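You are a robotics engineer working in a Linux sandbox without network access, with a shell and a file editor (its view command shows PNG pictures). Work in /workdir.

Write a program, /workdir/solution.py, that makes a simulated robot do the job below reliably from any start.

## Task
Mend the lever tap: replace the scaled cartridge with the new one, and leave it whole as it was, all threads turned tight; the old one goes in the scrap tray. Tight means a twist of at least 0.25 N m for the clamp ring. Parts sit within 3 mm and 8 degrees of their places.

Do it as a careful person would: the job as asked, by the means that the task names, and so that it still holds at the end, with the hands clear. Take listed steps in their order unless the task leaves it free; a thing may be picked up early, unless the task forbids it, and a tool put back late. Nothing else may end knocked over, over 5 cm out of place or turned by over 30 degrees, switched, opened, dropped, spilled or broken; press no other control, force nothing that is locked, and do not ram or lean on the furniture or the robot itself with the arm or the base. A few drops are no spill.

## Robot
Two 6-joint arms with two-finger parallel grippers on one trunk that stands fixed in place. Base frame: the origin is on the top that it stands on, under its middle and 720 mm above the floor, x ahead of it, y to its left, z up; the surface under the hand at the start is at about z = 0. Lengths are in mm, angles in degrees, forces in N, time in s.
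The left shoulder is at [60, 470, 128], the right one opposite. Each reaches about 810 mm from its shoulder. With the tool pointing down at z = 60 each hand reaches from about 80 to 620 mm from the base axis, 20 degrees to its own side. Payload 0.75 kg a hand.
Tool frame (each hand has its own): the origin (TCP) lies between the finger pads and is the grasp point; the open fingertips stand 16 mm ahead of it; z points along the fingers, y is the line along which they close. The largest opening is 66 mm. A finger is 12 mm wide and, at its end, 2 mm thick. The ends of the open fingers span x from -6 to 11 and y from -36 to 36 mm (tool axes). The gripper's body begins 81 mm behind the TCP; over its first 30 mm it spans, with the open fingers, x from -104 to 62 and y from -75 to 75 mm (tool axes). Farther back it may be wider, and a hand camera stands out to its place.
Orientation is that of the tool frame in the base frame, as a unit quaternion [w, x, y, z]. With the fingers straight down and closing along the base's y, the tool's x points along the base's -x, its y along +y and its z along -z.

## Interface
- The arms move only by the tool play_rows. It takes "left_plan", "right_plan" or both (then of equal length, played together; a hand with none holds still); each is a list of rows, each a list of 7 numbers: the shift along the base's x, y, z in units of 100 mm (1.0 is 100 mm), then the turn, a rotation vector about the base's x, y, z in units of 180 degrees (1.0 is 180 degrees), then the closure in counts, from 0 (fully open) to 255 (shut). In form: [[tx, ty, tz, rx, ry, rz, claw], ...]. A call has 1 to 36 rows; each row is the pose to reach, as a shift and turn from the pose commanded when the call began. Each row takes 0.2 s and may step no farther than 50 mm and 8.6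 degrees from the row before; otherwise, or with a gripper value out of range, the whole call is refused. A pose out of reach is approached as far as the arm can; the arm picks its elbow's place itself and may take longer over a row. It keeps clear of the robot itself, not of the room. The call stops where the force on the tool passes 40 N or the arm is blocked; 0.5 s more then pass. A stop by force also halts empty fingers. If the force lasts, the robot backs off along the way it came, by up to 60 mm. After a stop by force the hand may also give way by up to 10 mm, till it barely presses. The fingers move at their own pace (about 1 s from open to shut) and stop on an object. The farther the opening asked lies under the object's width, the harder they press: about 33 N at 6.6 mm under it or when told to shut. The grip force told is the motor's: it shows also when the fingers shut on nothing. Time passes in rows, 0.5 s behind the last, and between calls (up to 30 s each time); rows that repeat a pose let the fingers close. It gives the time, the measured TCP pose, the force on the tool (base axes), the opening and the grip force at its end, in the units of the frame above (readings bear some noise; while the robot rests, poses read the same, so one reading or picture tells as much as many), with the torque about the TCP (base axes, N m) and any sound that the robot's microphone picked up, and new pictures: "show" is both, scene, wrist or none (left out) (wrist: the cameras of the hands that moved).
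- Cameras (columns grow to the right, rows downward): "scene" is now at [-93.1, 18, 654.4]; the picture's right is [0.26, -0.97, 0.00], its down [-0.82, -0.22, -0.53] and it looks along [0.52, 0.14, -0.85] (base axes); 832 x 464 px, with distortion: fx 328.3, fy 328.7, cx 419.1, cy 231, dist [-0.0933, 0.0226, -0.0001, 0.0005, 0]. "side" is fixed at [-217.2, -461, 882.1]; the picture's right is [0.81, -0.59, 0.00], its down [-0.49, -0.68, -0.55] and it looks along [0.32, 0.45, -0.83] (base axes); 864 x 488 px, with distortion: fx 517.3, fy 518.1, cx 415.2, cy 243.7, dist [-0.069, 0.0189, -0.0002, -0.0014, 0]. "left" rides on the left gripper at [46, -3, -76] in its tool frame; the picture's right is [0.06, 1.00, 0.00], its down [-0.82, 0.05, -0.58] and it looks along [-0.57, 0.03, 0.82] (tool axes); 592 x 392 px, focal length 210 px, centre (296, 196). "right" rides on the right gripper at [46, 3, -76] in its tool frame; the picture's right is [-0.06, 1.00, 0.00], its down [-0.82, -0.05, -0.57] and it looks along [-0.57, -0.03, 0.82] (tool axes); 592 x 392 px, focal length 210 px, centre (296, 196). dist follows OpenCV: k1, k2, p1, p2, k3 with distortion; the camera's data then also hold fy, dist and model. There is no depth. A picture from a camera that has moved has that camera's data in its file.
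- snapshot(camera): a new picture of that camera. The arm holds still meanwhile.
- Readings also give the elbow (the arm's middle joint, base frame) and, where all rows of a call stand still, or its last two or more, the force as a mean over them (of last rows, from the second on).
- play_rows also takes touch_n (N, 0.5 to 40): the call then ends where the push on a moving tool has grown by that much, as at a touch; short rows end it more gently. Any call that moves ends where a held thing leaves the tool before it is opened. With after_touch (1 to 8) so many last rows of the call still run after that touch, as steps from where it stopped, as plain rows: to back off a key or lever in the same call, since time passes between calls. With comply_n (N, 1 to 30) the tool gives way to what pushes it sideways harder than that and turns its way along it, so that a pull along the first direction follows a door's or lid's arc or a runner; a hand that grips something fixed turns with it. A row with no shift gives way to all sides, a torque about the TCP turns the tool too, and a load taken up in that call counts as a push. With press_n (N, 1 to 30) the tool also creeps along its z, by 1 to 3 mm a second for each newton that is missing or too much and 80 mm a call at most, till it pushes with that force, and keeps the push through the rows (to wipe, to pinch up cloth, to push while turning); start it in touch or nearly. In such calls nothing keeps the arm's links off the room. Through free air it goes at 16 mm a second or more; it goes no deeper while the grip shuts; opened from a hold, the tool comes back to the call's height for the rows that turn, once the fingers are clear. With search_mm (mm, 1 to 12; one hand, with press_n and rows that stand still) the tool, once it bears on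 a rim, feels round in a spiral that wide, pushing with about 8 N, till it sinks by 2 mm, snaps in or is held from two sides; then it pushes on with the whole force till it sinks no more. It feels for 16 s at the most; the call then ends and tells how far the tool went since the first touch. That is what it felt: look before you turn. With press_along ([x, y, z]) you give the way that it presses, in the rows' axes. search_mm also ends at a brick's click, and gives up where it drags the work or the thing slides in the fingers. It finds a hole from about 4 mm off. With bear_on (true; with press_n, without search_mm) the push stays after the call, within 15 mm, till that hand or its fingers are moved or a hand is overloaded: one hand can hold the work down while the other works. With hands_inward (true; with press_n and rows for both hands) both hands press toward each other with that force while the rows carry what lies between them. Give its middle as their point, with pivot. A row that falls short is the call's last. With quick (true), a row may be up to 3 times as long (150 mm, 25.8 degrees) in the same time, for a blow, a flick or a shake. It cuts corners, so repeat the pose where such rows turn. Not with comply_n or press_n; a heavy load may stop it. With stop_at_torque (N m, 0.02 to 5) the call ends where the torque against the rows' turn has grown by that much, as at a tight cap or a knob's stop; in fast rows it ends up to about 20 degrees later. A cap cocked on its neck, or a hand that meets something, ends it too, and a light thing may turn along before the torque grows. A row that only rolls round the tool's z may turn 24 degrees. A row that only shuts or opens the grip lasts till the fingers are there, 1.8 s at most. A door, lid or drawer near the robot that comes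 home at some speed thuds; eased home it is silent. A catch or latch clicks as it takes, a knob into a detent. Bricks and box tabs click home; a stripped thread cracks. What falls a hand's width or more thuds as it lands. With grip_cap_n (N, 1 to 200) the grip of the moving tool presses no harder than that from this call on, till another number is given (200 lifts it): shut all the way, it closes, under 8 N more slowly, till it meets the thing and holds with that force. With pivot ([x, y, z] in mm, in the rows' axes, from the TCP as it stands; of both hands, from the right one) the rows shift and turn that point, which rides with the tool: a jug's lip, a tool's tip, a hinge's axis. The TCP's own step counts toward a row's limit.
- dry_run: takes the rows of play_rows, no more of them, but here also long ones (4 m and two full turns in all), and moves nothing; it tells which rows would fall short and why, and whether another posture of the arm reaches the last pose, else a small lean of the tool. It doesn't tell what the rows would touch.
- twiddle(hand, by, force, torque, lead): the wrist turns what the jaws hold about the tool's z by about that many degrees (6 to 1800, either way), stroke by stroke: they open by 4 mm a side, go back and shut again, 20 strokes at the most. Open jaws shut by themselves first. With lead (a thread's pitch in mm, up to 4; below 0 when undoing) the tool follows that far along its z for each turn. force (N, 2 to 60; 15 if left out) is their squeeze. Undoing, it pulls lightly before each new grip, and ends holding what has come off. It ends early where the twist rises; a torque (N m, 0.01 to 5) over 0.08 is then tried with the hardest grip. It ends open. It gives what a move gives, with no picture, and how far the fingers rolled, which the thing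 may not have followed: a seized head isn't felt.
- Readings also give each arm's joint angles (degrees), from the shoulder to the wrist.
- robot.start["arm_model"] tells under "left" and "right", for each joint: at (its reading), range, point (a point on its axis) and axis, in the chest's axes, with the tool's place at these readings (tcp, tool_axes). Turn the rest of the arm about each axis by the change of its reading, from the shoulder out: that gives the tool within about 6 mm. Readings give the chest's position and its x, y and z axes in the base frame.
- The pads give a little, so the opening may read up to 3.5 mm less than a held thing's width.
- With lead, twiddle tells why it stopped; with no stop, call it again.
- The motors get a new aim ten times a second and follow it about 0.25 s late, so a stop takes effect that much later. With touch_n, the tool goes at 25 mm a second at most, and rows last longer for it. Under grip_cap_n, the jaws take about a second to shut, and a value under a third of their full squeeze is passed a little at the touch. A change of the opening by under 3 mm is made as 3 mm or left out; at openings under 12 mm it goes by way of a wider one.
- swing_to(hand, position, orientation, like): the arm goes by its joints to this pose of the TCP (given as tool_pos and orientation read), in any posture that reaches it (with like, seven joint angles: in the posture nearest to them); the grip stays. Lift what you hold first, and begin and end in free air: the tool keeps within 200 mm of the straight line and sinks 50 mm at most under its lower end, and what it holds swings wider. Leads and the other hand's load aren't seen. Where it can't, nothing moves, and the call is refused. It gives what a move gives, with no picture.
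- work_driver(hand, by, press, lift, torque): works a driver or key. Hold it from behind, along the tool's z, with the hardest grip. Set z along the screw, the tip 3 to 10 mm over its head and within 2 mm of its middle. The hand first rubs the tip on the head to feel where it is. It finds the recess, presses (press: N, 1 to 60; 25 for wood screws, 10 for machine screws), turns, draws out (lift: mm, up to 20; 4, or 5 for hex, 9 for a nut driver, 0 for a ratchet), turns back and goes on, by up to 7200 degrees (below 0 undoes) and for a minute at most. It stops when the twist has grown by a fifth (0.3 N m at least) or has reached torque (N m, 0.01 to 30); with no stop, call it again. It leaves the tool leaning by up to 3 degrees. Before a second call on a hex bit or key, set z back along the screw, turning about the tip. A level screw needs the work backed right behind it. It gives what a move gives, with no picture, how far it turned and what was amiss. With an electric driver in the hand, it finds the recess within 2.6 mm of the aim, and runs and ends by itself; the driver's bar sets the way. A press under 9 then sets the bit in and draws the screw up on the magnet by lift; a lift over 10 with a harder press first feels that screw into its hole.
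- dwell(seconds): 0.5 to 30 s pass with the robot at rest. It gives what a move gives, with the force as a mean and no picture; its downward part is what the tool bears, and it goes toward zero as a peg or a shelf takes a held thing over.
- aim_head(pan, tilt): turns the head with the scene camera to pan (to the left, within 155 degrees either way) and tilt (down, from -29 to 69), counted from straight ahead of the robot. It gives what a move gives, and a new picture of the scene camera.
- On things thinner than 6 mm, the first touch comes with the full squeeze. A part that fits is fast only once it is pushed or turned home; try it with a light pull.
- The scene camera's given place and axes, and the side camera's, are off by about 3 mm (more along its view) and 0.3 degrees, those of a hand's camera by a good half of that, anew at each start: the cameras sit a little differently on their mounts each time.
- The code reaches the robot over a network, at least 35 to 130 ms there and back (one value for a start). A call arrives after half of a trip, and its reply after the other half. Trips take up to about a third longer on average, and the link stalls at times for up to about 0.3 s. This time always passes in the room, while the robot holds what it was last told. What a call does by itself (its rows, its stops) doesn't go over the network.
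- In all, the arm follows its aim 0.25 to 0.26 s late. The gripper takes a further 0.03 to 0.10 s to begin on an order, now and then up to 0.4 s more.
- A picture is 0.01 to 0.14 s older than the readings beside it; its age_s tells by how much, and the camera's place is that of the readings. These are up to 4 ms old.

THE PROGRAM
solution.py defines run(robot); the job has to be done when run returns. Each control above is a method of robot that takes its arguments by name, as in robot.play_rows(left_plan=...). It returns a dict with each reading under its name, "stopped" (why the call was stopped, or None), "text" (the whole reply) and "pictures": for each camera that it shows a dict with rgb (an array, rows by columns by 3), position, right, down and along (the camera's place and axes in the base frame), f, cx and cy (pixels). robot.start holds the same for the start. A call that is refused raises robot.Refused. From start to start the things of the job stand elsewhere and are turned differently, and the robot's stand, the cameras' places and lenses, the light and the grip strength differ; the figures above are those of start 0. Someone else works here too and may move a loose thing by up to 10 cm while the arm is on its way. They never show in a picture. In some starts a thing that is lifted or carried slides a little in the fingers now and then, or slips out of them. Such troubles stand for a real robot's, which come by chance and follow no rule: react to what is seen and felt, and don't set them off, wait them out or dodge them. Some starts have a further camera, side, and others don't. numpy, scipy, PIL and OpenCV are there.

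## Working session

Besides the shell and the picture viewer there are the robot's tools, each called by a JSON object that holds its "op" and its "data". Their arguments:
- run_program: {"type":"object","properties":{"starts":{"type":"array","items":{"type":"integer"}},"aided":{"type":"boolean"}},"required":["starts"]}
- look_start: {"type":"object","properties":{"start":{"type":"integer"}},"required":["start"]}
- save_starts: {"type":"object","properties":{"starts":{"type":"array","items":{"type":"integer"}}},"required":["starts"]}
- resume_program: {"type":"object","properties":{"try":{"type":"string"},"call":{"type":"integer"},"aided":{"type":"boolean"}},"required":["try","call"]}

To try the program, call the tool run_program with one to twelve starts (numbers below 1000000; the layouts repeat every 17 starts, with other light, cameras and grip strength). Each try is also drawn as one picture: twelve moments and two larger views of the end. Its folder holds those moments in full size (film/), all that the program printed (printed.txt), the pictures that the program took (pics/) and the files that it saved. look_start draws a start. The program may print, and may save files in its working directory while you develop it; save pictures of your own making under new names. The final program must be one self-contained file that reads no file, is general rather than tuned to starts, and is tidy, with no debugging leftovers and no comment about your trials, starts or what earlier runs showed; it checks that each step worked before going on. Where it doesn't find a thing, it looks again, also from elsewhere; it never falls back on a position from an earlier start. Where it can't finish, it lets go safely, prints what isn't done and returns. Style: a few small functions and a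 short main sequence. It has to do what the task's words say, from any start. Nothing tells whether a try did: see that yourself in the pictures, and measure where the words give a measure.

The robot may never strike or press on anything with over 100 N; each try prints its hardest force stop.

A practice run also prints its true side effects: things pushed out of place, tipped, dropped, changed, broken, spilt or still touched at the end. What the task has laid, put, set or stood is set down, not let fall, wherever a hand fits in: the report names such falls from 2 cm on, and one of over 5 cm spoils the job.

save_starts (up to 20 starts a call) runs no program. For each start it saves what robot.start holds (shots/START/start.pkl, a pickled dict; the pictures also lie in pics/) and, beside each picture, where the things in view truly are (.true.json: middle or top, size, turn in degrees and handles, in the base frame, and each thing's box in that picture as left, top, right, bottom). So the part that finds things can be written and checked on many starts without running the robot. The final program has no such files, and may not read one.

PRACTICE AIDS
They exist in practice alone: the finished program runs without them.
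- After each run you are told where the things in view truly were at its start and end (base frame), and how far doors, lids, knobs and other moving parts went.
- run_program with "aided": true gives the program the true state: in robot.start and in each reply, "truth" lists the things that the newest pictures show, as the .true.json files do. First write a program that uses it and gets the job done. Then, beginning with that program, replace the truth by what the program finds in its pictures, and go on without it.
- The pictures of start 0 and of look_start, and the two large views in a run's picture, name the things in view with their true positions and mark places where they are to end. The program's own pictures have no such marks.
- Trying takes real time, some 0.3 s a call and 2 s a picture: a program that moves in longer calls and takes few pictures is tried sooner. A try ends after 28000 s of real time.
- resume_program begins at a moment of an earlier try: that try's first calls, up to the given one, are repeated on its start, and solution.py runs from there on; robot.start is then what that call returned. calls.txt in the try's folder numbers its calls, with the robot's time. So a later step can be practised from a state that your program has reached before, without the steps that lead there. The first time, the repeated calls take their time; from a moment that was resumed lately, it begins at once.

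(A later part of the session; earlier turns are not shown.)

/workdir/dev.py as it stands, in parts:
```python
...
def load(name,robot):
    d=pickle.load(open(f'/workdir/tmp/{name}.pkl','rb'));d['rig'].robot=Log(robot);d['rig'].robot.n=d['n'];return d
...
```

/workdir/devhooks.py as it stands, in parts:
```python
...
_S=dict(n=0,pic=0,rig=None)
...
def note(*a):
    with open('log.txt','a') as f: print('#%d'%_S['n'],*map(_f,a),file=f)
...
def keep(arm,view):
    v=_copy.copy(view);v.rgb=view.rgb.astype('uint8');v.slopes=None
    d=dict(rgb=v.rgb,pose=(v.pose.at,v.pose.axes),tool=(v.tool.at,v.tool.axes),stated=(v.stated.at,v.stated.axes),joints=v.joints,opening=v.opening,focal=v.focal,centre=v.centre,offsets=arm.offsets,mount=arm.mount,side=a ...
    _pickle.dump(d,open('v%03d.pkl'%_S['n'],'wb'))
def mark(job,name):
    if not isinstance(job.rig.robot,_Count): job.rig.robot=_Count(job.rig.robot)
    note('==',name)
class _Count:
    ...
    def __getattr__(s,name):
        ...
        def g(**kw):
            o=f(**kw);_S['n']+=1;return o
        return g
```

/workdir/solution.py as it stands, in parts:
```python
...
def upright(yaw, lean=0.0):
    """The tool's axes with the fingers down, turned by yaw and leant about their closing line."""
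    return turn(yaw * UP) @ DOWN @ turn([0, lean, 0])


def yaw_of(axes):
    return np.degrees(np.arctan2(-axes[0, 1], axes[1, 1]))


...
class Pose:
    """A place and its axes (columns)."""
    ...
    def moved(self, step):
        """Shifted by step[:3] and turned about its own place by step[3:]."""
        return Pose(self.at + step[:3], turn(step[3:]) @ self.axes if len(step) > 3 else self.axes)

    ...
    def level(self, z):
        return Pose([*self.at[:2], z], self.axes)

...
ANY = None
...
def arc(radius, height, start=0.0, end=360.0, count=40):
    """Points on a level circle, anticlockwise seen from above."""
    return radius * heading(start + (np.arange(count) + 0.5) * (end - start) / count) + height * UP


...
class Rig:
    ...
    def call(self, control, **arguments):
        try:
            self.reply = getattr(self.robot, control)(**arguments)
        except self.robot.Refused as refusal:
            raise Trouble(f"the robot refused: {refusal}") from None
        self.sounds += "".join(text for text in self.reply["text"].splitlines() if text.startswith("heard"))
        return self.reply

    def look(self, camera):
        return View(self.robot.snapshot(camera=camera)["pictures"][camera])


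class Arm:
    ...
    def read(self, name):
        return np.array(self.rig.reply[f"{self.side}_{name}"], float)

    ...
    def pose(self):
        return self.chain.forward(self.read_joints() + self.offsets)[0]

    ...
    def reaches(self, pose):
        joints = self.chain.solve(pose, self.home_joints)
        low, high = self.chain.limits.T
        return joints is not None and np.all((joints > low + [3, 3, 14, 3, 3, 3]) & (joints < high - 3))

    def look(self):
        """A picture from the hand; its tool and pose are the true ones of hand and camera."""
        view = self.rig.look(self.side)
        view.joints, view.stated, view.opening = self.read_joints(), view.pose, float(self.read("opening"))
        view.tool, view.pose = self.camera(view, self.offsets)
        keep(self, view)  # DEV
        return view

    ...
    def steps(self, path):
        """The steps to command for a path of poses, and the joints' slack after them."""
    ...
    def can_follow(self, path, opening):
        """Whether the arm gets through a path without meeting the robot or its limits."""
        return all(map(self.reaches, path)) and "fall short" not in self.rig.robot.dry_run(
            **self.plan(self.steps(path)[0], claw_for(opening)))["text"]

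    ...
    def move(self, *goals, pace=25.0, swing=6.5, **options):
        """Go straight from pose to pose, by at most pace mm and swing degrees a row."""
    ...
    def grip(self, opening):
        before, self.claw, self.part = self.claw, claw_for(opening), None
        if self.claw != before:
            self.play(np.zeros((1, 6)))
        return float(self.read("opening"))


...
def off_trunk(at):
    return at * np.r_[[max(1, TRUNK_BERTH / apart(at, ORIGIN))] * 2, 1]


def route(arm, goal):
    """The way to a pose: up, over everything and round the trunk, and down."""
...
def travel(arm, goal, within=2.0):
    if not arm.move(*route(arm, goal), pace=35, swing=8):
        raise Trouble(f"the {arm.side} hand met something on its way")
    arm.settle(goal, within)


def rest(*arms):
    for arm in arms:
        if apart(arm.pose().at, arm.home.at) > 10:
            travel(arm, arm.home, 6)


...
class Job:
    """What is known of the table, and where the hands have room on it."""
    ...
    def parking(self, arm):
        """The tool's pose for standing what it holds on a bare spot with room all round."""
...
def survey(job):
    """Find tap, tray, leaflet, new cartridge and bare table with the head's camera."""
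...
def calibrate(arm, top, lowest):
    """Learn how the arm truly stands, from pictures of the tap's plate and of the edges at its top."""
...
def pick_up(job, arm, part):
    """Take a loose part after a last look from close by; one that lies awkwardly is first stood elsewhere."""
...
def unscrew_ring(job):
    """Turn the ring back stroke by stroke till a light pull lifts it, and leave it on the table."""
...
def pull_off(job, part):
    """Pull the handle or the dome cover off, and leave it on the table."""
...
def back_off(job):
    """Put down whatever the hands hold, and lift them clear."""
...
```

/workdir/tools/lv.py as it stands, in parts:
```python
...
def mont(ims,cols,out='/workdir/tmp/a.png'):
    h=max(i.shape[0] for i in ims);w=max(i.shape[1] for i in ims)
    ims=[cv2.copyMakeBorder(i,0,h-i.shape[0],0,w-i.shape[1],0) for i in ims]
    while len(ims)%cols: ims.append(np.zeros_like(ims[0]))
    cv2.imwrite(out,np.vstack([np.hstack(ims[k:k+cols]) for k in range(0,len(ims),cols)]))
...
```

```bash
cd /workdir && cat > build.py <<'E'
import sys,re
final='final' in sys.argv
s=''.join(re.sub(r'^from \w+ import \*\n','\n',open(f'/workdir/{f}.py').read()) for f in ('core','parts','arm','job'))
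if final: s=''.join(l for l in s.splitlines(True) if '# DEV' not in l)
else: s=open('/workdir/devhooks.py').read()+s+''.join('\n'+open(f).read() for f in sys.argv[1:])
open('/workdir/solution.py','w').write(s)
E
python3 - <<'E'
s=open('/workdir/devhooks.py').read()
s=s.replace("side=arm.side,tap=","truth=arm.rig.reply.get('truth'),side=arm.side,tap=",1) if "side=arm.side,tap=" in s else 1/0
s=s.replace("truth=arm.rig.reply.get('truth')","truth=_S.get('truth')")
s=s.replace("o=f(**kw);_S['n']+=1;return o","o=f(**kw);_S['n']+=1;_S['truth']=o.get('truth');return o")
open('/workdir/devhooks.py','w').write(s)
E
cat > tools/exp_drop.py <<'E'
def run(robot):
    job = Job(robot); mark(job, 'exp'); arm = job.right
    rng = np.random.default_rng(int(abs(sum(robot.start['right_tool_pos']) * 1000)))
    survey(job); calibrate(arm, [(arc(19.4, 147.5, -60, 240), ANY)], 195)
    def drop(job, arm):
        part = arm.part; goal = job.parking(arm); clean = rng.random() < 0.5
        if clean:
            travel(arm, goal.moved([0, 45, 0]).level(200), 6)
            steps, arm.slack = arm.steps([goal.moved([0, y, 0]).level(200) for y in (15, -15, -45, -45)])
            plan = arm.plan(steps, arm.claw); arm.claw = 0.0
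            for row in plan['right_plan'][1:]: row[6] = 0
            arm.part = None; job.rig.call('play_rows', **plan)
        else:
            lean = rng.uniform(45, 75)
            travel(arm, goal.level(200), 6)
            arm.move(Pose([*goal.at[:2], 200], upright(yaw_of(goal.axes), -lean)))
            arm.move(arm.pose().level(rng.uniform(100, 170)))
            arm.grip(66)
        arm.move(goal.level(200)); rest(arm)
        job.rig.robot.snapshot(camera='scene')
        t = [q for q in _S['truth'] or [] if q['name'].endswith(part.name)]
        note('DROP', part.name, 'clean' if clean else 'tumbled', goal.at, t and (t[0]['centre'], {k: v for k, v in t[0].items() if k not in ('name', 'centre', 'box')}))
        at = np.array(t[0]['centre'], float) if t else goal.at
        part.pose = Pose(at).level(0)
        for z, turned in ((170, 0), (125, -40)):
            station = Pose(off_trunk(at), upright(90 + turned)).level(z)
            if arm.reaches(station) and arm.can_follow(route(arm, station), 66):
                travel(arm, station, 4); arm.look(); note('LOOK', part.name)
    globals()['park'] = drop
    for step in (lambda: pull_off(job, job.handle), lambda: pull_off(job, job.dome), lambda: unscrew_ring(job),
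                 lambda: (pick_up(job, arm, job.new), drop(job, arm))):
        try: step()
        except Trouble as t: note('TROUBLE', t); back_off(job)
    rest(arm)
E
python3 build.py tools/exp_drop.py && python3 -c "import solution"; python3 -c "
import json;print(json.load(open('/workdir/shots/0/pics/000_scene.true.json'))['things'][:2])"; grep -n "truth" -r old/*.py dev.py lib0.py | head -5
```

```text
[{'name': 'new cartridge', 'centre': [101.0, -281.0, 37.0], 'size': [35.0, 35.0, 74.0], 'yaw': 159.0, 'tilt': 0, 'foot_top_z': [0.0, 74.0], 'box': [582, 351, 613, 374]}, {'name': 'dome cover', 'centre': [123.0, -20.0, 113.0], 'size': [48.0, 49.0, 19.0], 'yaw': -90.0, 'tilt': 0, 'foot_top_z': [103.0, 122.0], 'box': [457, 291, 485, 318]}]
old/dev.py:6:        s.r=robot;s.Refused=robot.Refused;s.start=robot.start;s.n=0;s.truth=robot.start.get('truth')
old/dev.py:11:            if o.get('truth'): s.truth=o['truth']
old/dev.py:21:def truth(rig,*names,cam='scene'):
old/dev.py:23:    for t in rig.robot.truth or []:
dev.py:6:        s.r=robot;s.Refused=robot.Refused;s.start=robot.start;s.n=0;s.truth=robot.start.get('truth')
```

```bash
cd /workdir && sed -n 1,30p dev.py
```

```text
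import pickle,numpy as np
np.set_printoptions(precision=2,suppress=True,linewidth=170)
from arm import *
class Log:
    def __init__(s,robot):
        s.r=robot;s.Refused=robot.Refused;s.start=robot.start;s.n=0;s.truth=robot.start.get('truth')
    def __getattr__(s,name):
        f=getattr(s.r,name)
        def g(**kw):
            o=f(**kw);s.n+=1
            if o.get('truth'): s.truth=o['truth']
            return o
        return g
KEYS=('time_s','left_','right_','left joints','right joints','chest','head pan')
def extra(o):
    t=[l.replace('the force on the tool changed by as much as was asked','touch').split('; the commanded')[0] for l in o['text'].split('\n') if not l.startswith(KEYS+('stops so',)) and l.strip()]
    return ' | '.join(t)[:230]
def rep(a,tag='',ref=None):
    p=a.pose();at=p.at if ref is None else p.at-ref.at;y=yaw_of(p.axes)
    print(f"{tag} #{a.rig.robot.n} {a.side[0]} p",at.round(1),'tilt',rotvec(p.axes@upright(y).T)[:2].round(1),'yaw %.1f'%y,'F',a.read('ft_force'),'T',a.read('torque'),'o',a.read('opening'),'g',a.read('grasp_force'),extra(a.rig.reply))
def truth(rig,*names,cam='scene'):
    if cam: rig.robot.snapshot(camera=cam)
    for t in rig.robot.truth or []:
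        if any(n in t['name'] for n in names) and 'centre' in t: print('   T:',t['name'],t['centre'],'yaw',t['yaw'],'tilt',t['tilt'],t['foot_top_z'])
def save(name,rig,**kw):
    r=rig.robot;rig.robot=None
    pickle.dump(dict(rig=rig,n=r.n,**kw),open(f'/workdir/tmp/{name}.pkl','wb'));rig.robot=r
    print('saved',name,'at call',r.n)
def load(name,robot):
    d=pickle.load(open(f'/workdir/tmp/{name}.pkl','rb'));d['rig'].robot=Log(robot);d['rig'].robot.n=d['n'];return d
```

{"op": "run_program", "data": {"starts": [0,3,4,6,18,19,24,25,26,28,30,31], "aided": true}}

```text
start 0: the program ran to its end; ended at 250 s after 151 calls; force stops 0; side effects: tap handle is still touched; picture: runs/028_start0/film.png
truly, at the start (base frame, mm): new cartridge middle [101.0, -281.0, 37.0], turned 159.0 degrees; dome cover middle [123.0, -20.0, 113.0], turned -90.0 degrees; tap handle middle [123.0, -57.0, 139.0], turned -90.0 degrees; tap scrap top [138.0, 240.0, 4.0], turned -90.0 degrees; lever tap leaflet middle [383.0, 50.0, 133.0], turned -79.0 degrees; scrap tray middle [138.0, 240.0, 14.0], turned -90.0 degrees
truly, at the end (base frame, mm): new cartridge middle [267.0, -280.0, 18.0], turned 179.0 degrees; clamp ring middle [-43.0, -233.0, 10.0], turned 60.0 degrees; dome cover middle [211.0, -225.0, 10.0], turned -91.0 degrees; tap handle middle [4.0, -94.0, 36.0], turned 90.0 degrees; scaled cartridge middle [123.0, -20.0, 104.0], turned -89.0 degrees; tap scrap top [138.0, 240.0, 4.0], turned -90.0 degrees; scrap tray middle [138.0, 240.0, 14.0], turned -90.0 degrees; lever tap leaflet middle [383.0, 50.0, 133.0], turned -79.0 degrees

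start 3: the program ran to its end; ended at 274 s after 155 calls; force stops 0; side effects: none; picture: runs/028_start3/film.png
truly, at the start (base frame, mm): new cartridge middle [256.0, -117.0, 37.0], turned 107.0 degrees; dome cover middle [173.0, -20.0, 113.0], turned -90.0 degrees; tap handle middle [173.0, -57.0, 139.0], turned -90.0 degrees; tap scrap top [188.0, 240.0, 4.0], turned -90.0 degrees; lever tap leaflet middle [483.0, 18.0, 133.0], turned -96.0 degrees; scrap tray middle [188.0, 240.0, 14.0], turned -90.0 degrees
truly, at the end (base frame, mm): new cartridge middle [102.0, -354.0, 17.0], turned -111.0 degrees; clamp ring middle [33.0, -170.0, 20.0], turned 105.0 degrees; dome cover middle [61.0, -158.0, 10.0], turned -95.0 degrees; tap handle middle [55.0, -36.0, 13.0], turned 77.0 degrees; scaled cartridge middle [173.0, -20.0, 104.0], turned -89.0 degrees; tap scrap top [188.0, 240.0, 4.0], turned -90.0 degrees; scrap tray middle [188.0, 240.0, 14.0], turned -90.0 degrees

start 4: the program ran to its end; ended at 269 s after 164 calls; force stops 0; side effects: none; picture: runs/028_start4/film.png
truly, at the start (base frame, mm): new cartridge middle [102.0, -348.0, 37.0], turned 30.0 degrees; dome cover middle [173.0, -20.0, 113.0], turned -90.0 degrees; tap handle middle [173.0, -57.0, 139.0], turned -90.0 degrees; tap scrap top [188.0, 240.0, 4.0], turned -90.0 degrees; lever tap leaflet middle [419.0, -133.0, 133.0], turned -86.0 degrees; scrap tray middle [188.0, 240.0, 14.0], turned -90.0 degrees
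truly, at the end (base frame, mm): new cartridge middle [153.0, -231.0, 37.0], turned 74.0 degrees; clamp ring middle [48.0, -286.0, 10.0], turned -179.0 degrees; dome cover middle [55.0, -171.0, 10.0], turned -168.0 degrees; tap handle middle [93.0, -49.0, 25.0], turned 51.0 degrees; scaled cartridge middle [173.0, -20.0, 104.0], turned -86.0 degrees; tap scrap top [188.0, 240.0, 4.0], turned -90.0 degrees; scrap tray middle [188.0, 240.0, 14.0], turned -90.0 degrees; lever tap leaflet middle [419.0, -133.0, 133.0], turned -86.0 degrees

start 6: the program ran to its end; ended at 283 s after 165 calls; force stops 0; side effects: none; picture: runs/028_start6/film.png
truly, at the start (base frame, mm): new cartridge middle [34.0, -182.0, 37.0], turned -104.0 degrees; dome cover middle [173.0, -20.0, 113.0], turned -90.0 degrees; tap handle middle [173.0, -57.0, 139.0], turned -90.0 degrees; tap scrap top [188.0, 240.0, 4.0], turned -90.0 degrees; lever tap leaflet middle [417.0, -98.0, 133.0], turned -96.0 degrees; scrap tray middle [188.0, 240.0, 14.0], turned -90.0 degrees
truly, at the end (base frame, mm): new cartridge middle [129.0, -269.0, 18.0], turned -178.0 degrees; clamp ring middle [-20.0, -186.0, 19.0], turned -127.0 degrees; dome cover middle [89.0, -318.0, 10.0], turned 83.0 degrees; tap handle middle [284.0, -211.0, 16.0], turned 92.0 degrees; scaled cartridge middle [173.0, -20.0, 104.0], turned -89.0 degrees; tap scrap top [188.0, 240.0, 4.0], turned -90.0 degrees; scrap tray middle [188.0, 240.0, 14.0], turned -90.0 degrees; lever tap leaflet middle [417.0, -98.0, 133.0], turned -96.0 degrees

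start 18: the program ran to its end; ended at 288 s after 159 calls; force stops 0; side effects: tap handle on the floor; tap handle was dropped, not set down; tap nut was dropped, not set down; tap cartridge was dropped, not set down; picture: runs/028_start18/film.png
truly, at the start (base frame, mm): new cartridge middle [25.0, -99.0, 37.0], turned 123.0 degrees; dome cover middle [123.0, -20.0, 113.0], turned -90.0 degrees; tap handle middle [123.0, -57.0, 139.0], turned -90.0 degrees; tap scrap top [138.0, 240.0, 4.0], turned -90.0 degrees; lever tap leaflet middle [408.0, -171.0, 133.0], turned -110.0 degrees; scrap tray middle [138.0, 240.0, 14.0], turned -90.0 degrees
truly, at the end (base frame, mm):

start 19: the program ran to its end; ended at 289 s after 175 calls; force stops 0; side effects: tap cartridge is still touched; picture: runs/028_start19/film.png
truly, at the start (base frame, mm): new cartridge middle [13.0, -119.0, 37.0], turned -159.0 degrees; dome cover middle [123.0, 30.0, 113.0], turned -90.0 degrees; tap handle middle [123.0, -7.0, 139.0], turned -90.0 degrees; tap scrap top [138.0, 290.0, 4.0], turned -90.0 degrees; scrap tray middle [138.0, 290.0, 14.0], turned -90.0 degrees; lever tap leaflet middle [379.0, 25.0, 133.0], turned -88.0 degrees
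truly, at the end (base frame, mm): new cartridge middle [24.0, -65.0, 35.0], turned 179.0 degrees; clamp ring middle [214.0, -246.0, 10.0], turned 65.0 degrees; dome cover middle [30.0, -211.0, 10.0], turned -89.0 degrees; tap handle middle [-14.0, -95.0, 13.0], turned 117.0 degrees; scaled cartridge middle [123.0, 30.0, 104.0], turned -89.0 degrees; tap scrap top [138.0, 290.0, 4.0], turned -90.0 degrees; scrap tray middle [138.0, 290.0, 14.0], turned -90.0 degrees; lever tap leaflet middle [379.0, 25.0, 133.0], turned -88.0 degrees

start 24: the program ran to its end; ended at 298 s after 175 calls; force stops 0; side effects: tap dome on the floor; picture: runs/028_start24/film.png
truly, at the start (base frame, mm): new cartridge middle [158.0, -242.0, 37.0], turned -106.0 degrees; dome cover middle [173.0, -20.0, 113.0], turned -90.0 degrees; tap handle middle [173.0, -57.0, 139.0], turned -90.0 degrees; tap scrap top [188.0, 240.0, 4.0], turned -90.0 degrees; lever tap leaflet middle [464.0, -152.0, 133.0], turned -88.0 degrees; scrap tray middle [188.0, 240.0, 14.0], turned -90.0 degrees
truly, at the end (base frame, mm): new cartridge middle [310.0, -211.0, 18.0], turned -28.0 degrees; clamp ring middle [21.0, -245.0, 10.0], turned -177.0 degrees; dome cover middle [611.0, -115.0, -710.0], turned 139.0 degrees; tap handle middle [63.0, -46.0, 13.0], turned 78.0 degrees; scaled cartridge middle [173.0, -20.0, 104.0], turned -79.0 degrees; tap scrap top [188.0, 240.0, 4.0], turned -90.0 degrees; scrap tray middle [188.0, 240.0, 14.0], turned -90.0 degrees; lever tap leaflet middle [464.0, -152.0, 133.0], turned -88.0 degrees

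start 25: the program ran to its end; ended at 275 s after 167 calls; force stops 0; side effects: tap handle on the floor; tap nut was dropped, not set down; tap cartridge was dropped, not set down; tap handle was dropped, not set down; picture: runs/028_start25/film.png
truly, at the start (base frame, mm): new cartridge middle [71.0, -221.0, 37.0], turned -34.0 degrees; dome cover middle [123.0, 30.0, 113.0], turned -90.0 degrees; tap handle middle [123.0, -7.0, 139.0], turned -90.0 degrees; tap scrap top [138.0, 290.0, 4.0], turned -90.0 degrees; lever tap leaflet middle [405.0, 55.0, 133.0], turned -92.0 degrees; scrap tray middle [138.0, 290.0, 14.0], turned -90.0 degrees
truly, at the end (base frame, mm): new cartridge middle [84.0, -122.0, 18.0], turned -70.0 degrees; clamp ring middle [-28.0, -269.0, 10.0], turned -103.0 degrees; dome cover middle [-13.0, -71.0, 25.0], turned 179.0 degrees; tap handle middle [-271.0, -298.0, -704.0], turned 35.0 degrees; scaled cartridge middle [123.0, 30.0, 104.0], turned -90.0 degrees; tap scrap top [138.0, 290.0, 4.0], turned -90.0 degrees; scrap tray middle [138.0, 290.0, 14.0], turned -90.0 degrees; lever tap leaflet middle [405.0, 55.0, 133.0], turned -92.0 degrees

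start 26: the program ran to its end; ended at 266 s after 167 calls; force stops 0; side effects: none; picture: runs/028_start26/film.png
truly, at the start (base frame, mm): new cartridge middle [38.0, -253.0, 37.0], turned 86.0 degrees; dome cover middle [123.0, 30.0, 113.0], turned -90.0 degrees; tap handle middle [123.0, -7.0, 139.0], turned -90.0 degrees; tap scrap top [138.0, 290.0, 4.0], turned -90.0 degrees; lever tap leaflet middle [414.0, 100.0, 133.0], turned -107.0 degrees; scrap tray middle [138.0, 290.0, 14.0], turned -90.0 degrees
truly, at the end (base frame, mm):

start 28: the program ran to its end; ended at 291 s after 163 calls; force stops 0; side effects: none; picture: runs/028_start28/film.png
truly, at the start (base frame, mm): new cartridge middle [220.0, -221.0, 37.0], turned 77.0 degrees; dome cover middle [123.0, -20.0, 113.0], turned -90.0 degrees; tap handle middle [123.0, -57.0, 139.0], turned -90.0 degrees; tap scrap top [138.0, 240.0, 4.0], turned -90.0 degrees; lever tap leaflet middle [425.0, -29.0, 133.0], turned -77.0 degrees; scrap tray middle [138.0, 240.0, 14.0], turned -90.0 degrees
truly, at the end (base frame, mm):

start 30: the program ran to its end; ended at 281 s after 158 calls; force stops 0; side effects: none; picture: runs/028_start30/film.png
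truly, at the start (base frame, mm): new cartridge middle [47.0, -322.0, 37.0], turned 55.0 degrees; dome cover middle [123.0, 30.0, 113.0], turned -90.0 degrees; tap handle middle [123.0, -7.0, 139.0], turned -90.0 degrees; tap scrap top [138.0, 290.0, 4.0], turned -90.0 degrees; lever tap leaflet middle [417.0, -19.0, 133.0], turned -84.0 degrees; scrap tray middle [138.0, 290.0, 14.0], turned -90.0 degrees
truly, at the end (base frame, mm): new cartridge middle [102.0, -169.0, 37.0], turned 91.0 degrees; clamp ring middle [226.0, -216.0, 10.0], turned 62.0 degrees; dome cover middle [233.0, -76.0, 10.0], turned 82.0 degrees; tap handle middle [-42.0, -139.0, 16.0], turned -108.0 degrees; scaled cartridge middle [123.0, 30.0, 104.0], turned -89.0 degrees; tap scrap top [138.0, 290.0, 4.0], turned -90.0 degrees; scrap tray middle [138.0, 290.0, 14.0], turned -90.0 degrees

start 31: the program ran to its end; ended at 272 s after 160 calls; force stops 0; side effects: none; picture: runs/028_start31/film.png
truly, at the start (base frame, mm): new cartridge middle [110.0, -265.0, 37.0], turned 172.0 degrees; dome cover middle [173.0, -20.0, 113.0], turned -90.0 degrees; tap handle middle [173.0, -57.0, 139.0], turned -90.0 degrees; tap scrap top [188.0, 240.0, 4.0], turned -90.0 degrees; lever tap leaflet middle [479.0, 18.0, 133.0], turned -75.0 degrees; scrap tray middle [188.0, 240.0, 14.0], turned -90.0 degrees
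truly, at the end (base frame, mm): new cartridge middle [66.0, -154.0, 18.0], turned -178.0 degrees; clamp ring middle [299.0, -195.0, 10.0], turned 62.0 degrees; dome cover middle [308.0, -145.0, 10.0], turned -91.0 degrees; tap handle middle [36.0, -204.0, 16.0], turned -87.0 degrees; scaled cartridge middle [173.0, -20.0, 104.0], turned -89.0 degrees; tap scrap top [188.0, 240.0, 4.0], turned -90.0 degrees; scrap tray middle [188.0, 240.0, 14.0], turned -90.0 degrees
```

```bash
cd /workdir; grep -h "DROP\|TROUB" runs/028_start*/log.txt | sed "s/'size.*'yaw'/yaw/; s/'//g; s/foot_top_z//; s/handles.*//" | sort -k3,3 -s | cut -c1-150
```

```text
#118 DROP clamp ring clean [-40.0 -240.0 25.5] ([-43.0, -233.0, 10.0], {yaw: 60.0, tilt: 0, : [0.0, 20.0]})
#125 DROP clamp ring tumbled [-40.0 -150.0 27.1] []
#134 DROP clamp ring clean [210.0 -250.0 26.4] ([214.0, -246.0, 10.0], {yaw: 65.0, tilt: 0, : [0.0, 20.0]})
#142 DROP clamp ring tumbled [40.0 -270.0 25.8] ([21.0, -245.0, 10.0], {yaw: -177.0, tilt: 0, : [0.0, 20.0]})
#134 DROP clamp ring clean [10.0 -150.0 25.1] []
#133 DROP clamp ring tumbled [-50.0 -150.0 28.1] ([-53.0, -116.0, 10.0], {yaw: 55.0, tilt: 0, : [0.0, 20.0]})
#121 DROP clamp ring tumbled [50.0 -250.0 28.2] ([33.0, -170.0, 20.0], {yaw: 105.0, tilt: 43, : [-4.0, 44.0]})
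#128 DROP clamp ring clean [230.0 -230.0 28.0] ([226.0, -216.0, 10.0], {yaw: 62.0, tilt: 0, : [0.0, 20.0]})
#126 DROP clamp ring clean [300.0 -220.0 26.4] ([299.0, -195.0, 10.0], {yaw: 62.0, tilt: 0, : [0.0, 20.0]})
#131 DROP clamp ring clean [50.0 -250.0 26.6] ([48.0, -286.0, 10.0], {yaw: -179.0, tilt: 0, : [0.0, 20.0]})
#132 DROP clamp ring tumbled [10.0 -270.0 25.5] ([-20.0, -186.0, 19.0], {yaw: -127.0, tilt: 96, : [-10.0, 47.0]})
#44 DROP dome cover clean [240.0 -246.0 18.5] ([211.0, -225.0, 10.0], {yaw: -91.0, tilt: 180, : [0.0, 19.0]})
#45 DROP dome cover tumbled [-10.0 -176.0 18.5] ([-35.0, -245.0, 10.0], {yaw: 68.0, tilt: 180, : [0.0, 19.0]})
#49 DROP dome cover tumbled [30.0 -246.0 18.5] ([30.0, -211.0, 10.0], {yaw: -89.0, tilt: 0, : [0.0, 19.0]})
#57 DROP dome cover tumbled [30.0 -196.0 18.5] []
#51 DROP dome cover tumbled [0.0 -146.0 18.5] ([-13.0, -71.0, 25.0], {yaw: 179.0, tilt: 90, : [-8.0, 57.0]})
#49 DROP dome cover clean [230.0 -216.0 18.5] []
#53 DROP dome cover tumbled [210.0 -316.0 18.5] ([212.0, -247.0, 25.0], {yaw: 91.0, tilt: 102, : [-5.0, 55.0]})
#45 DROP dome cover clean [50.0 -196.0 18.5] ([52.0, -179.0, 10.0], {yaw: -90.0, tilt: 0, : [0.0, 19.0]})
#51 DROP dome cover tumbled [230.0 -226.0 18.5] ([233.0, -76.0, 10.0], {yaw: 82.0, tilt: 180, : [0.0, 19.0]})
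#49 DROP dome cover tumbled [310.0 -196.0 18.5] ([308.0, -145.0, 10.0], {yaw: -91.0, tilt: 0, : [0.0, 19.0]})
#49 DROP dome cover clean [50.0 -196.0 18.5] ([55.0, -171.0, 10.0], {yaw: -168.0, tilt: 180, : [0.0, 19.0]})
#53 DROP dome cover tumbled [90.0 -266.0 18.5] ([89.0, -318.0, 10.0], {yaw: 83.0, tilt: 180, : [0.0, 19.0]})
#25 DROP handle clean [-0.0 -146.0 18.0] ([4.0, -94.0, 36.0], {yaw: 91.0, tilt: 149, : [-8.0, 81.0]})
#28 DROP handle clean [-10.0 -176.0 18.0] ([-1065.0, -304.0, -707.0], {yaw: -129.0, tilt: 177, : [-726.0, -688.0]})
#27 DROP handle clean [10.0 -206.0 18.0] ([-14.0, -95.0, 13.0], {yaw: 117.0, tilt: 177, : [-6.0, 32.0]})
#31 DROP handle clean [60.0 -136.0 18.0] ([63.0, -46.0, 13.0], {yaw: 78.0, tilt: 177, : [-6.0, 32.0]})
#29 DROP handle tumbled [-30.0 -156.0 18.0] ([-271.0, -298.0, -704.0], {yaw: 35.0, tilt: 0, : [-720.0, -688.0]})
#28 DROP handle tumbled [-50.0 -146.0 18.0] ([-82.0, -188.0, 16.0], {yaw: -109.0, tilt: 0, : [0.0, 32.0]})
#30 DROP handle tumbled [-0.0 -146.0 18.0] ([45.0, -169.0, 13.0], {yaw: -134.0, tilt: 177, : [-6.0, 32.0]})
#25 DROP handle clean [50.0 -146.0 18.0] ([55.0, -36.0, 13.0], {yaw: 77.0, tilt: 177, : [-6.0, 32.0]})
#29 DROP handle tumbled [0.0 -146.0 18.0] ([-42.0, -139.0, 16.0], {yaw: -108.0, tilt: 0, : [0.0, 32.0]})
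#27 DROP handle tumbled [30.0 -156.0 18.0] ([36.0, -204.0, 16.0], {yaw: -87.0, tilt: 0, : [0.0, 32.0]})
#28 DROP handle tumbled [50.0 -146.0 18.0] ([93.0, -49.0, 25.0], {yaw: 51.0, tilt: 90, : [-2.0, 53.0]})
#31 DROP handle tumbled [280.0 -436.0 18.0] ([284.0, -211.0, 16.0], {yaw: 92.0, tilt: 90, : [-13.0, 44.0]})
#144 DROP new cartridge tumbled [270.0 -266.0 55.0] ([267.0, -280.0, 18.0], {yaw: 179.0, tilt: 90, : [-5.0, 40.0]})
#152 DROP new cartridge tumbled [20.0 -186.0 55.0] []
#167 DROP new cartridge clean [280.0 -296.0 55.0] ([310.0, -211.0, 18.0], {yaw: -28.0, tilt: 90, : [-7.0, 42.0]})
#160 DROP new cartridge clean [20.0 -156.0 55.0] ([84.0, -122.0, 18.0], {yaw: -70.0, tilt: 90, : [-7.0, 42.0]})
#160 DROP new cartridge clean [130.0 -256.0 55.0] []
#156 DROP new cartridge clean [-40.0 -186.0 55.0] []
#148 DROP new cartridge tumbled [140.0 -256.0 55.0] ([102.0, -354.0, 17.0], {yaw: -111.0, tilt: 90, : [-3.0, 38.0]})
#151 DROP new cartridge clean [90.0 -206.0 55.0] ([102.0, -169.0, 37.0], {yaw: 91.0, tilt: 0, : [0.0, 74.0]})
#153 DROP new cartridge tumbled [70.0 -136.0 55.0] ([66.0, -154.0, 18.0], {yaw: -178.0, tilt: 90, : [-4.0, 39.0]})
#156 DROP new cartridge clean [140.0 -256.0 55.0] ([153.0, -231.0, 37.0], {yaw: 74.0, tilt: 0, : [0.0, 74.0]})
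#158 DROP new cartridge tumbled [130.0 -246.0 55.0] ([129.0, -269.0, 18.0], {yaw: -178.0, tilt: 90, : [-7.0, 42.0]})
#117 TROUBLE the right hand did not get to [ -40. -105.  200.]
#174 TROUBLE the new cartridge is not to be seen
#25 TROUBLE the right hand cannot reach [  62. -138.  109.]
#139 TROUBLE the clamp ring slipped out of the fingers
```

```bash
cd /workdir && grep -l "slipped" runs/0*/log.txt runs/0*/printed.txt; d=$(grep -l "ring slipped" runs/028*/log.txt | xargs dirname); tail -12 $d/log.txt | cut -c1-150; sed -n '/^13[3-9] /p' $d/trace.txt | cut -c1-190; echo; grep -B4 -A4 "left the tool" runs/02*_start25/printed.txt | cut -c1-200 | head -30; cat runs/028_start4/calls.txt | tail -1
```

```text
runs/027_start33/log.txt
runs/028_start25/log.txt
runs/026_start25/printed.txt
#138 parking clamp ring [-20.0 -150.0 26.0] 90.00 19.36
#139   >> [32.0 -128.0 198.8] heard: thud | stopped in row 10 (right hand): the held thing left the tool
#139 TROUBLE the clamp ring slipped out of the fingers
#141 grasp plan new cartridge 90.00 0.00 20.00
#144 sight new cartridge 0.89 [70.7 -221.2 0.9] 0.00
#145 grasp plan new cartridge 90.00 0.00 20.00
#148 close new cartridge 0.88 [0.3 -0.2 -0.0 0.0 -0.0 -0.0]
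#153 grasp new cartridge 22.50 [0.9 1.6 -0.6 0.2 -0.2 -0.2]
#155 parking new cartridge [20.0 -156.0 55.0] 90.00 19.65
#160 DROP new cartridge clean [20.0 -156.0 55.0] ([84.0, -122.0, 18.0], {'size': [35.0, 35.0, 74.0], 'yaw': -70.0, 'tilt': 90, 'foot_top_z': [-7.0, 42
#163 LOOK new cartridge
#166 LOOK new cartridge
133 r [127.8 29.1 127.2] [-0.1 -0.1] -60.03 F [-0.2 0.9 -4.2] Tz -0.09 o 58.3 0.0 
134 r [128.1 29.9 127.5] [0.0 0.1] -60.03 F [-0.4 -6.5 -5.6] Tz -0.07 o 35.3 32.4 
135 r [126.9 28.4 136.4] [-0.6 -0.5] 60.42 F [0.6 2.0 -3.0] Tz -0.10 o 35.3 33.4 
136 r [126.9 28.2 141.9] [-0.6 -0.5] 60.40 F [-1.8 -5.8 -6.1] Tz -0.09 o 35.3 33.1 
137 r [128.0 29.0 178.6] [-0.2 -0.2] 60.30 F [-0.2 -11.8 -4.9] Tz 0.04 o 35.3 33.1 
139 r [32.0 -128.0 198.8] [0.0 0.4] 81.67 F [0.5 -2.5 -0.1] Tz -0.04 o 0.0 26.2 heard: thud | stopped in row 10 (right hand): the held thing left the tool

runs/026_start25/printed.txt-#366 sight handle 0.65 [250.6 -186.4 1.8] -0.57
runs/026_start25/printed.txt-#367 yaw handle 89.43 20.00
runs/026_start25/printed.txt-#369 close handle 0.62 [0.1 -0.4 0.7 -0.0 -0.0 -0.3]
runs/026_start25/printed.txt-#373 grasp handle 41.20 [-1.4 0.3 -0.5 0.2 0.2 0.2]
runs/026_start25/printed.txt:#375   >> [248.4 -183.8 143.8] stopped in row 4 (right hand): the held thing left the tool
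runs/026_start25/printed.txt-#375 TROUBLE the handle slipped out of the fingers
runs/026_start25/printed.txt-Stopped: the handle slipped out of the fingers. Not done: press the handle on, take the hands away.
164 268.6 s play_rows
```

```bash
cd /workdir && cat > tools/q.py <<'E'
from lv import *
import glob,re
ims=[]
for d in sorted(glob.glob('/workdir/runs/028_start*')):
    last={}
    for l in open(d+'/log.txt'):
        m=re.match(r'#(\d+) LOOK (.*)',l)
        if m: last.setdefault(m[2],int(m[1]))
    for name,n in last.items():
        v=load(d+'/v%03d.pkl'%n);t=[q for q in v.d['truth'] or [] if q['name'].endswith(name)]
        if t and t[0]['tilt']>5 and t[0]['centre'][2]>0:
            b=t[0]['box'];c=np.array([(b[0]+b[2])/2,(b[1]+b[3])/2]);h=60
            im=cv2.getRectSubPix(v.rgb,(2*h,2*h),tuple(c)).clip(0,255).astype('uint8')[...,::-1];im=cv2.resize(im,None,fx=2.5,fy=2.5,interpolation=cv2.INTER_CUBIC)
            cv2.putText(im,'%s/%d %d'%(d.split('start')[1],n,t[0]['tilt']),(3,15),0,.5,(0,255,255));ims.append((name,im))
mont([i for n,i in sorted(ims,key=lambda e:e[0])],6)
E
cd tools && python3 q.py
```

```text
Traceback (most recent call last):
  File "/workdir/tools/q.py", line 12, in <module>
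    b=t[0]['box'];c=np.array([(b[0]+b[2])/2,(b[1]+b[3])/2]);h=60
      ~~~~^^^^^^^
KeyError: 'box'
```

View /workdir/tmp/a.png

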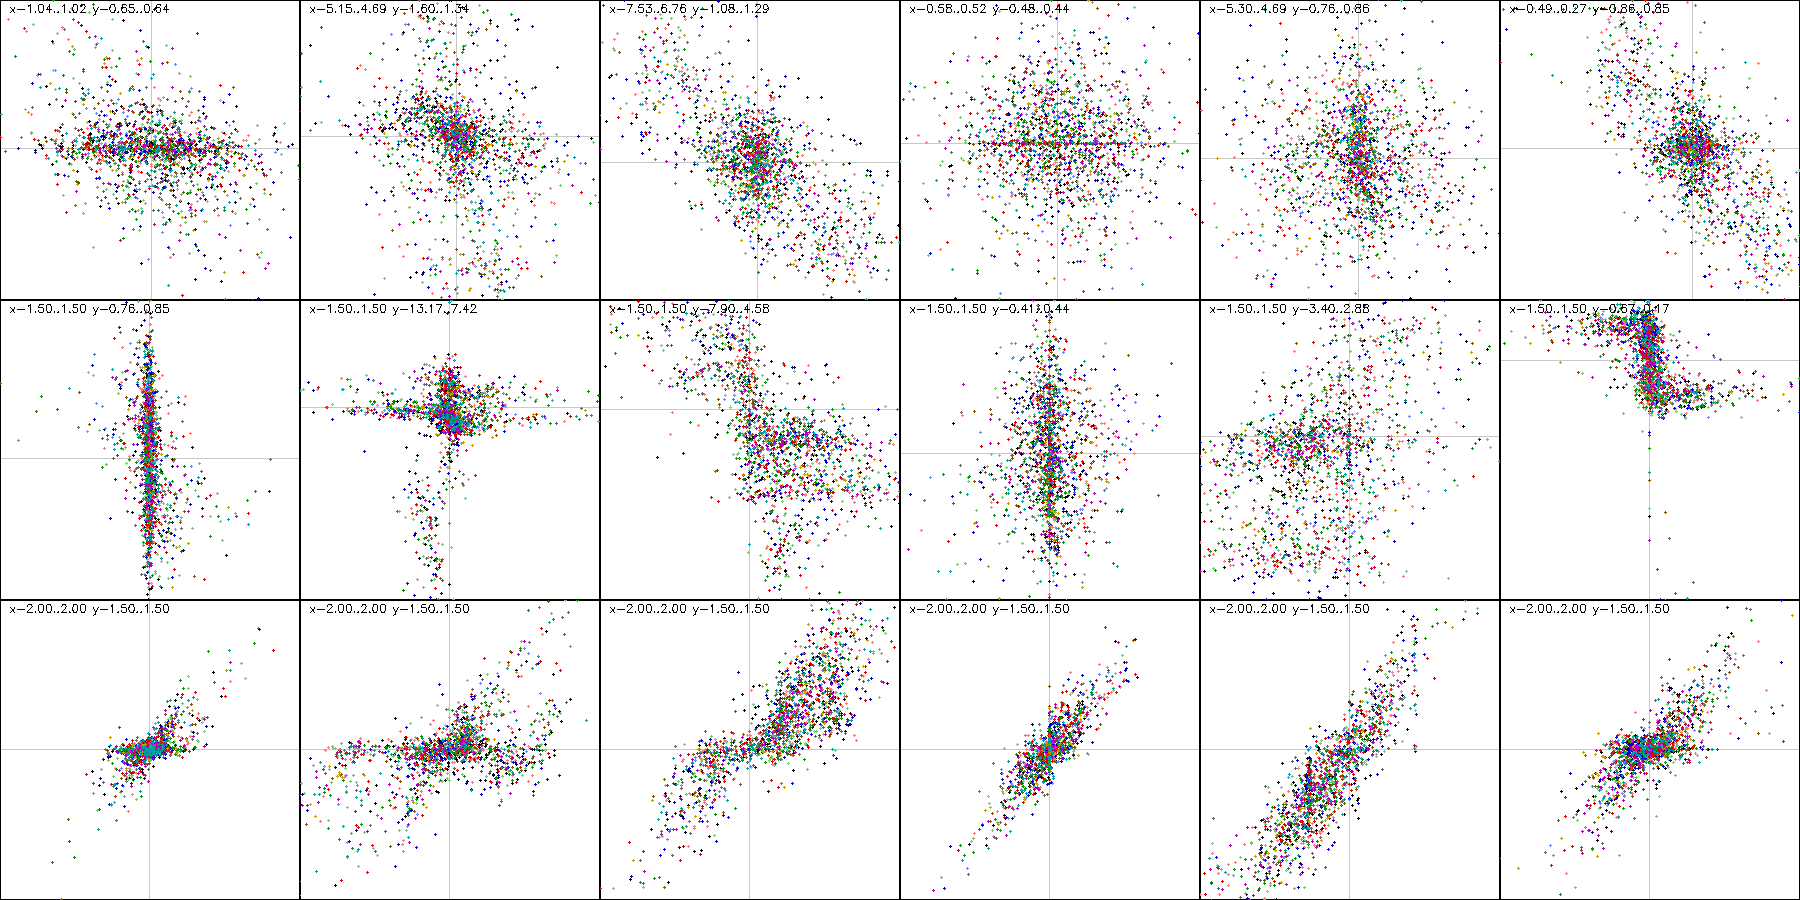

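```bash
cd /workdir && sed -i "s/b=t\[0\]\['box'\];c=np.array(\[(b\[0\]+b\[2\])\/2,(b\[1\]+b\[3\])\/2\]);h=60/c=v.project(np.array(t[0]['centre'],float));h=60/" tools/q.py && cd tools && python3 q.py && echo ok
```

```text
ok
```

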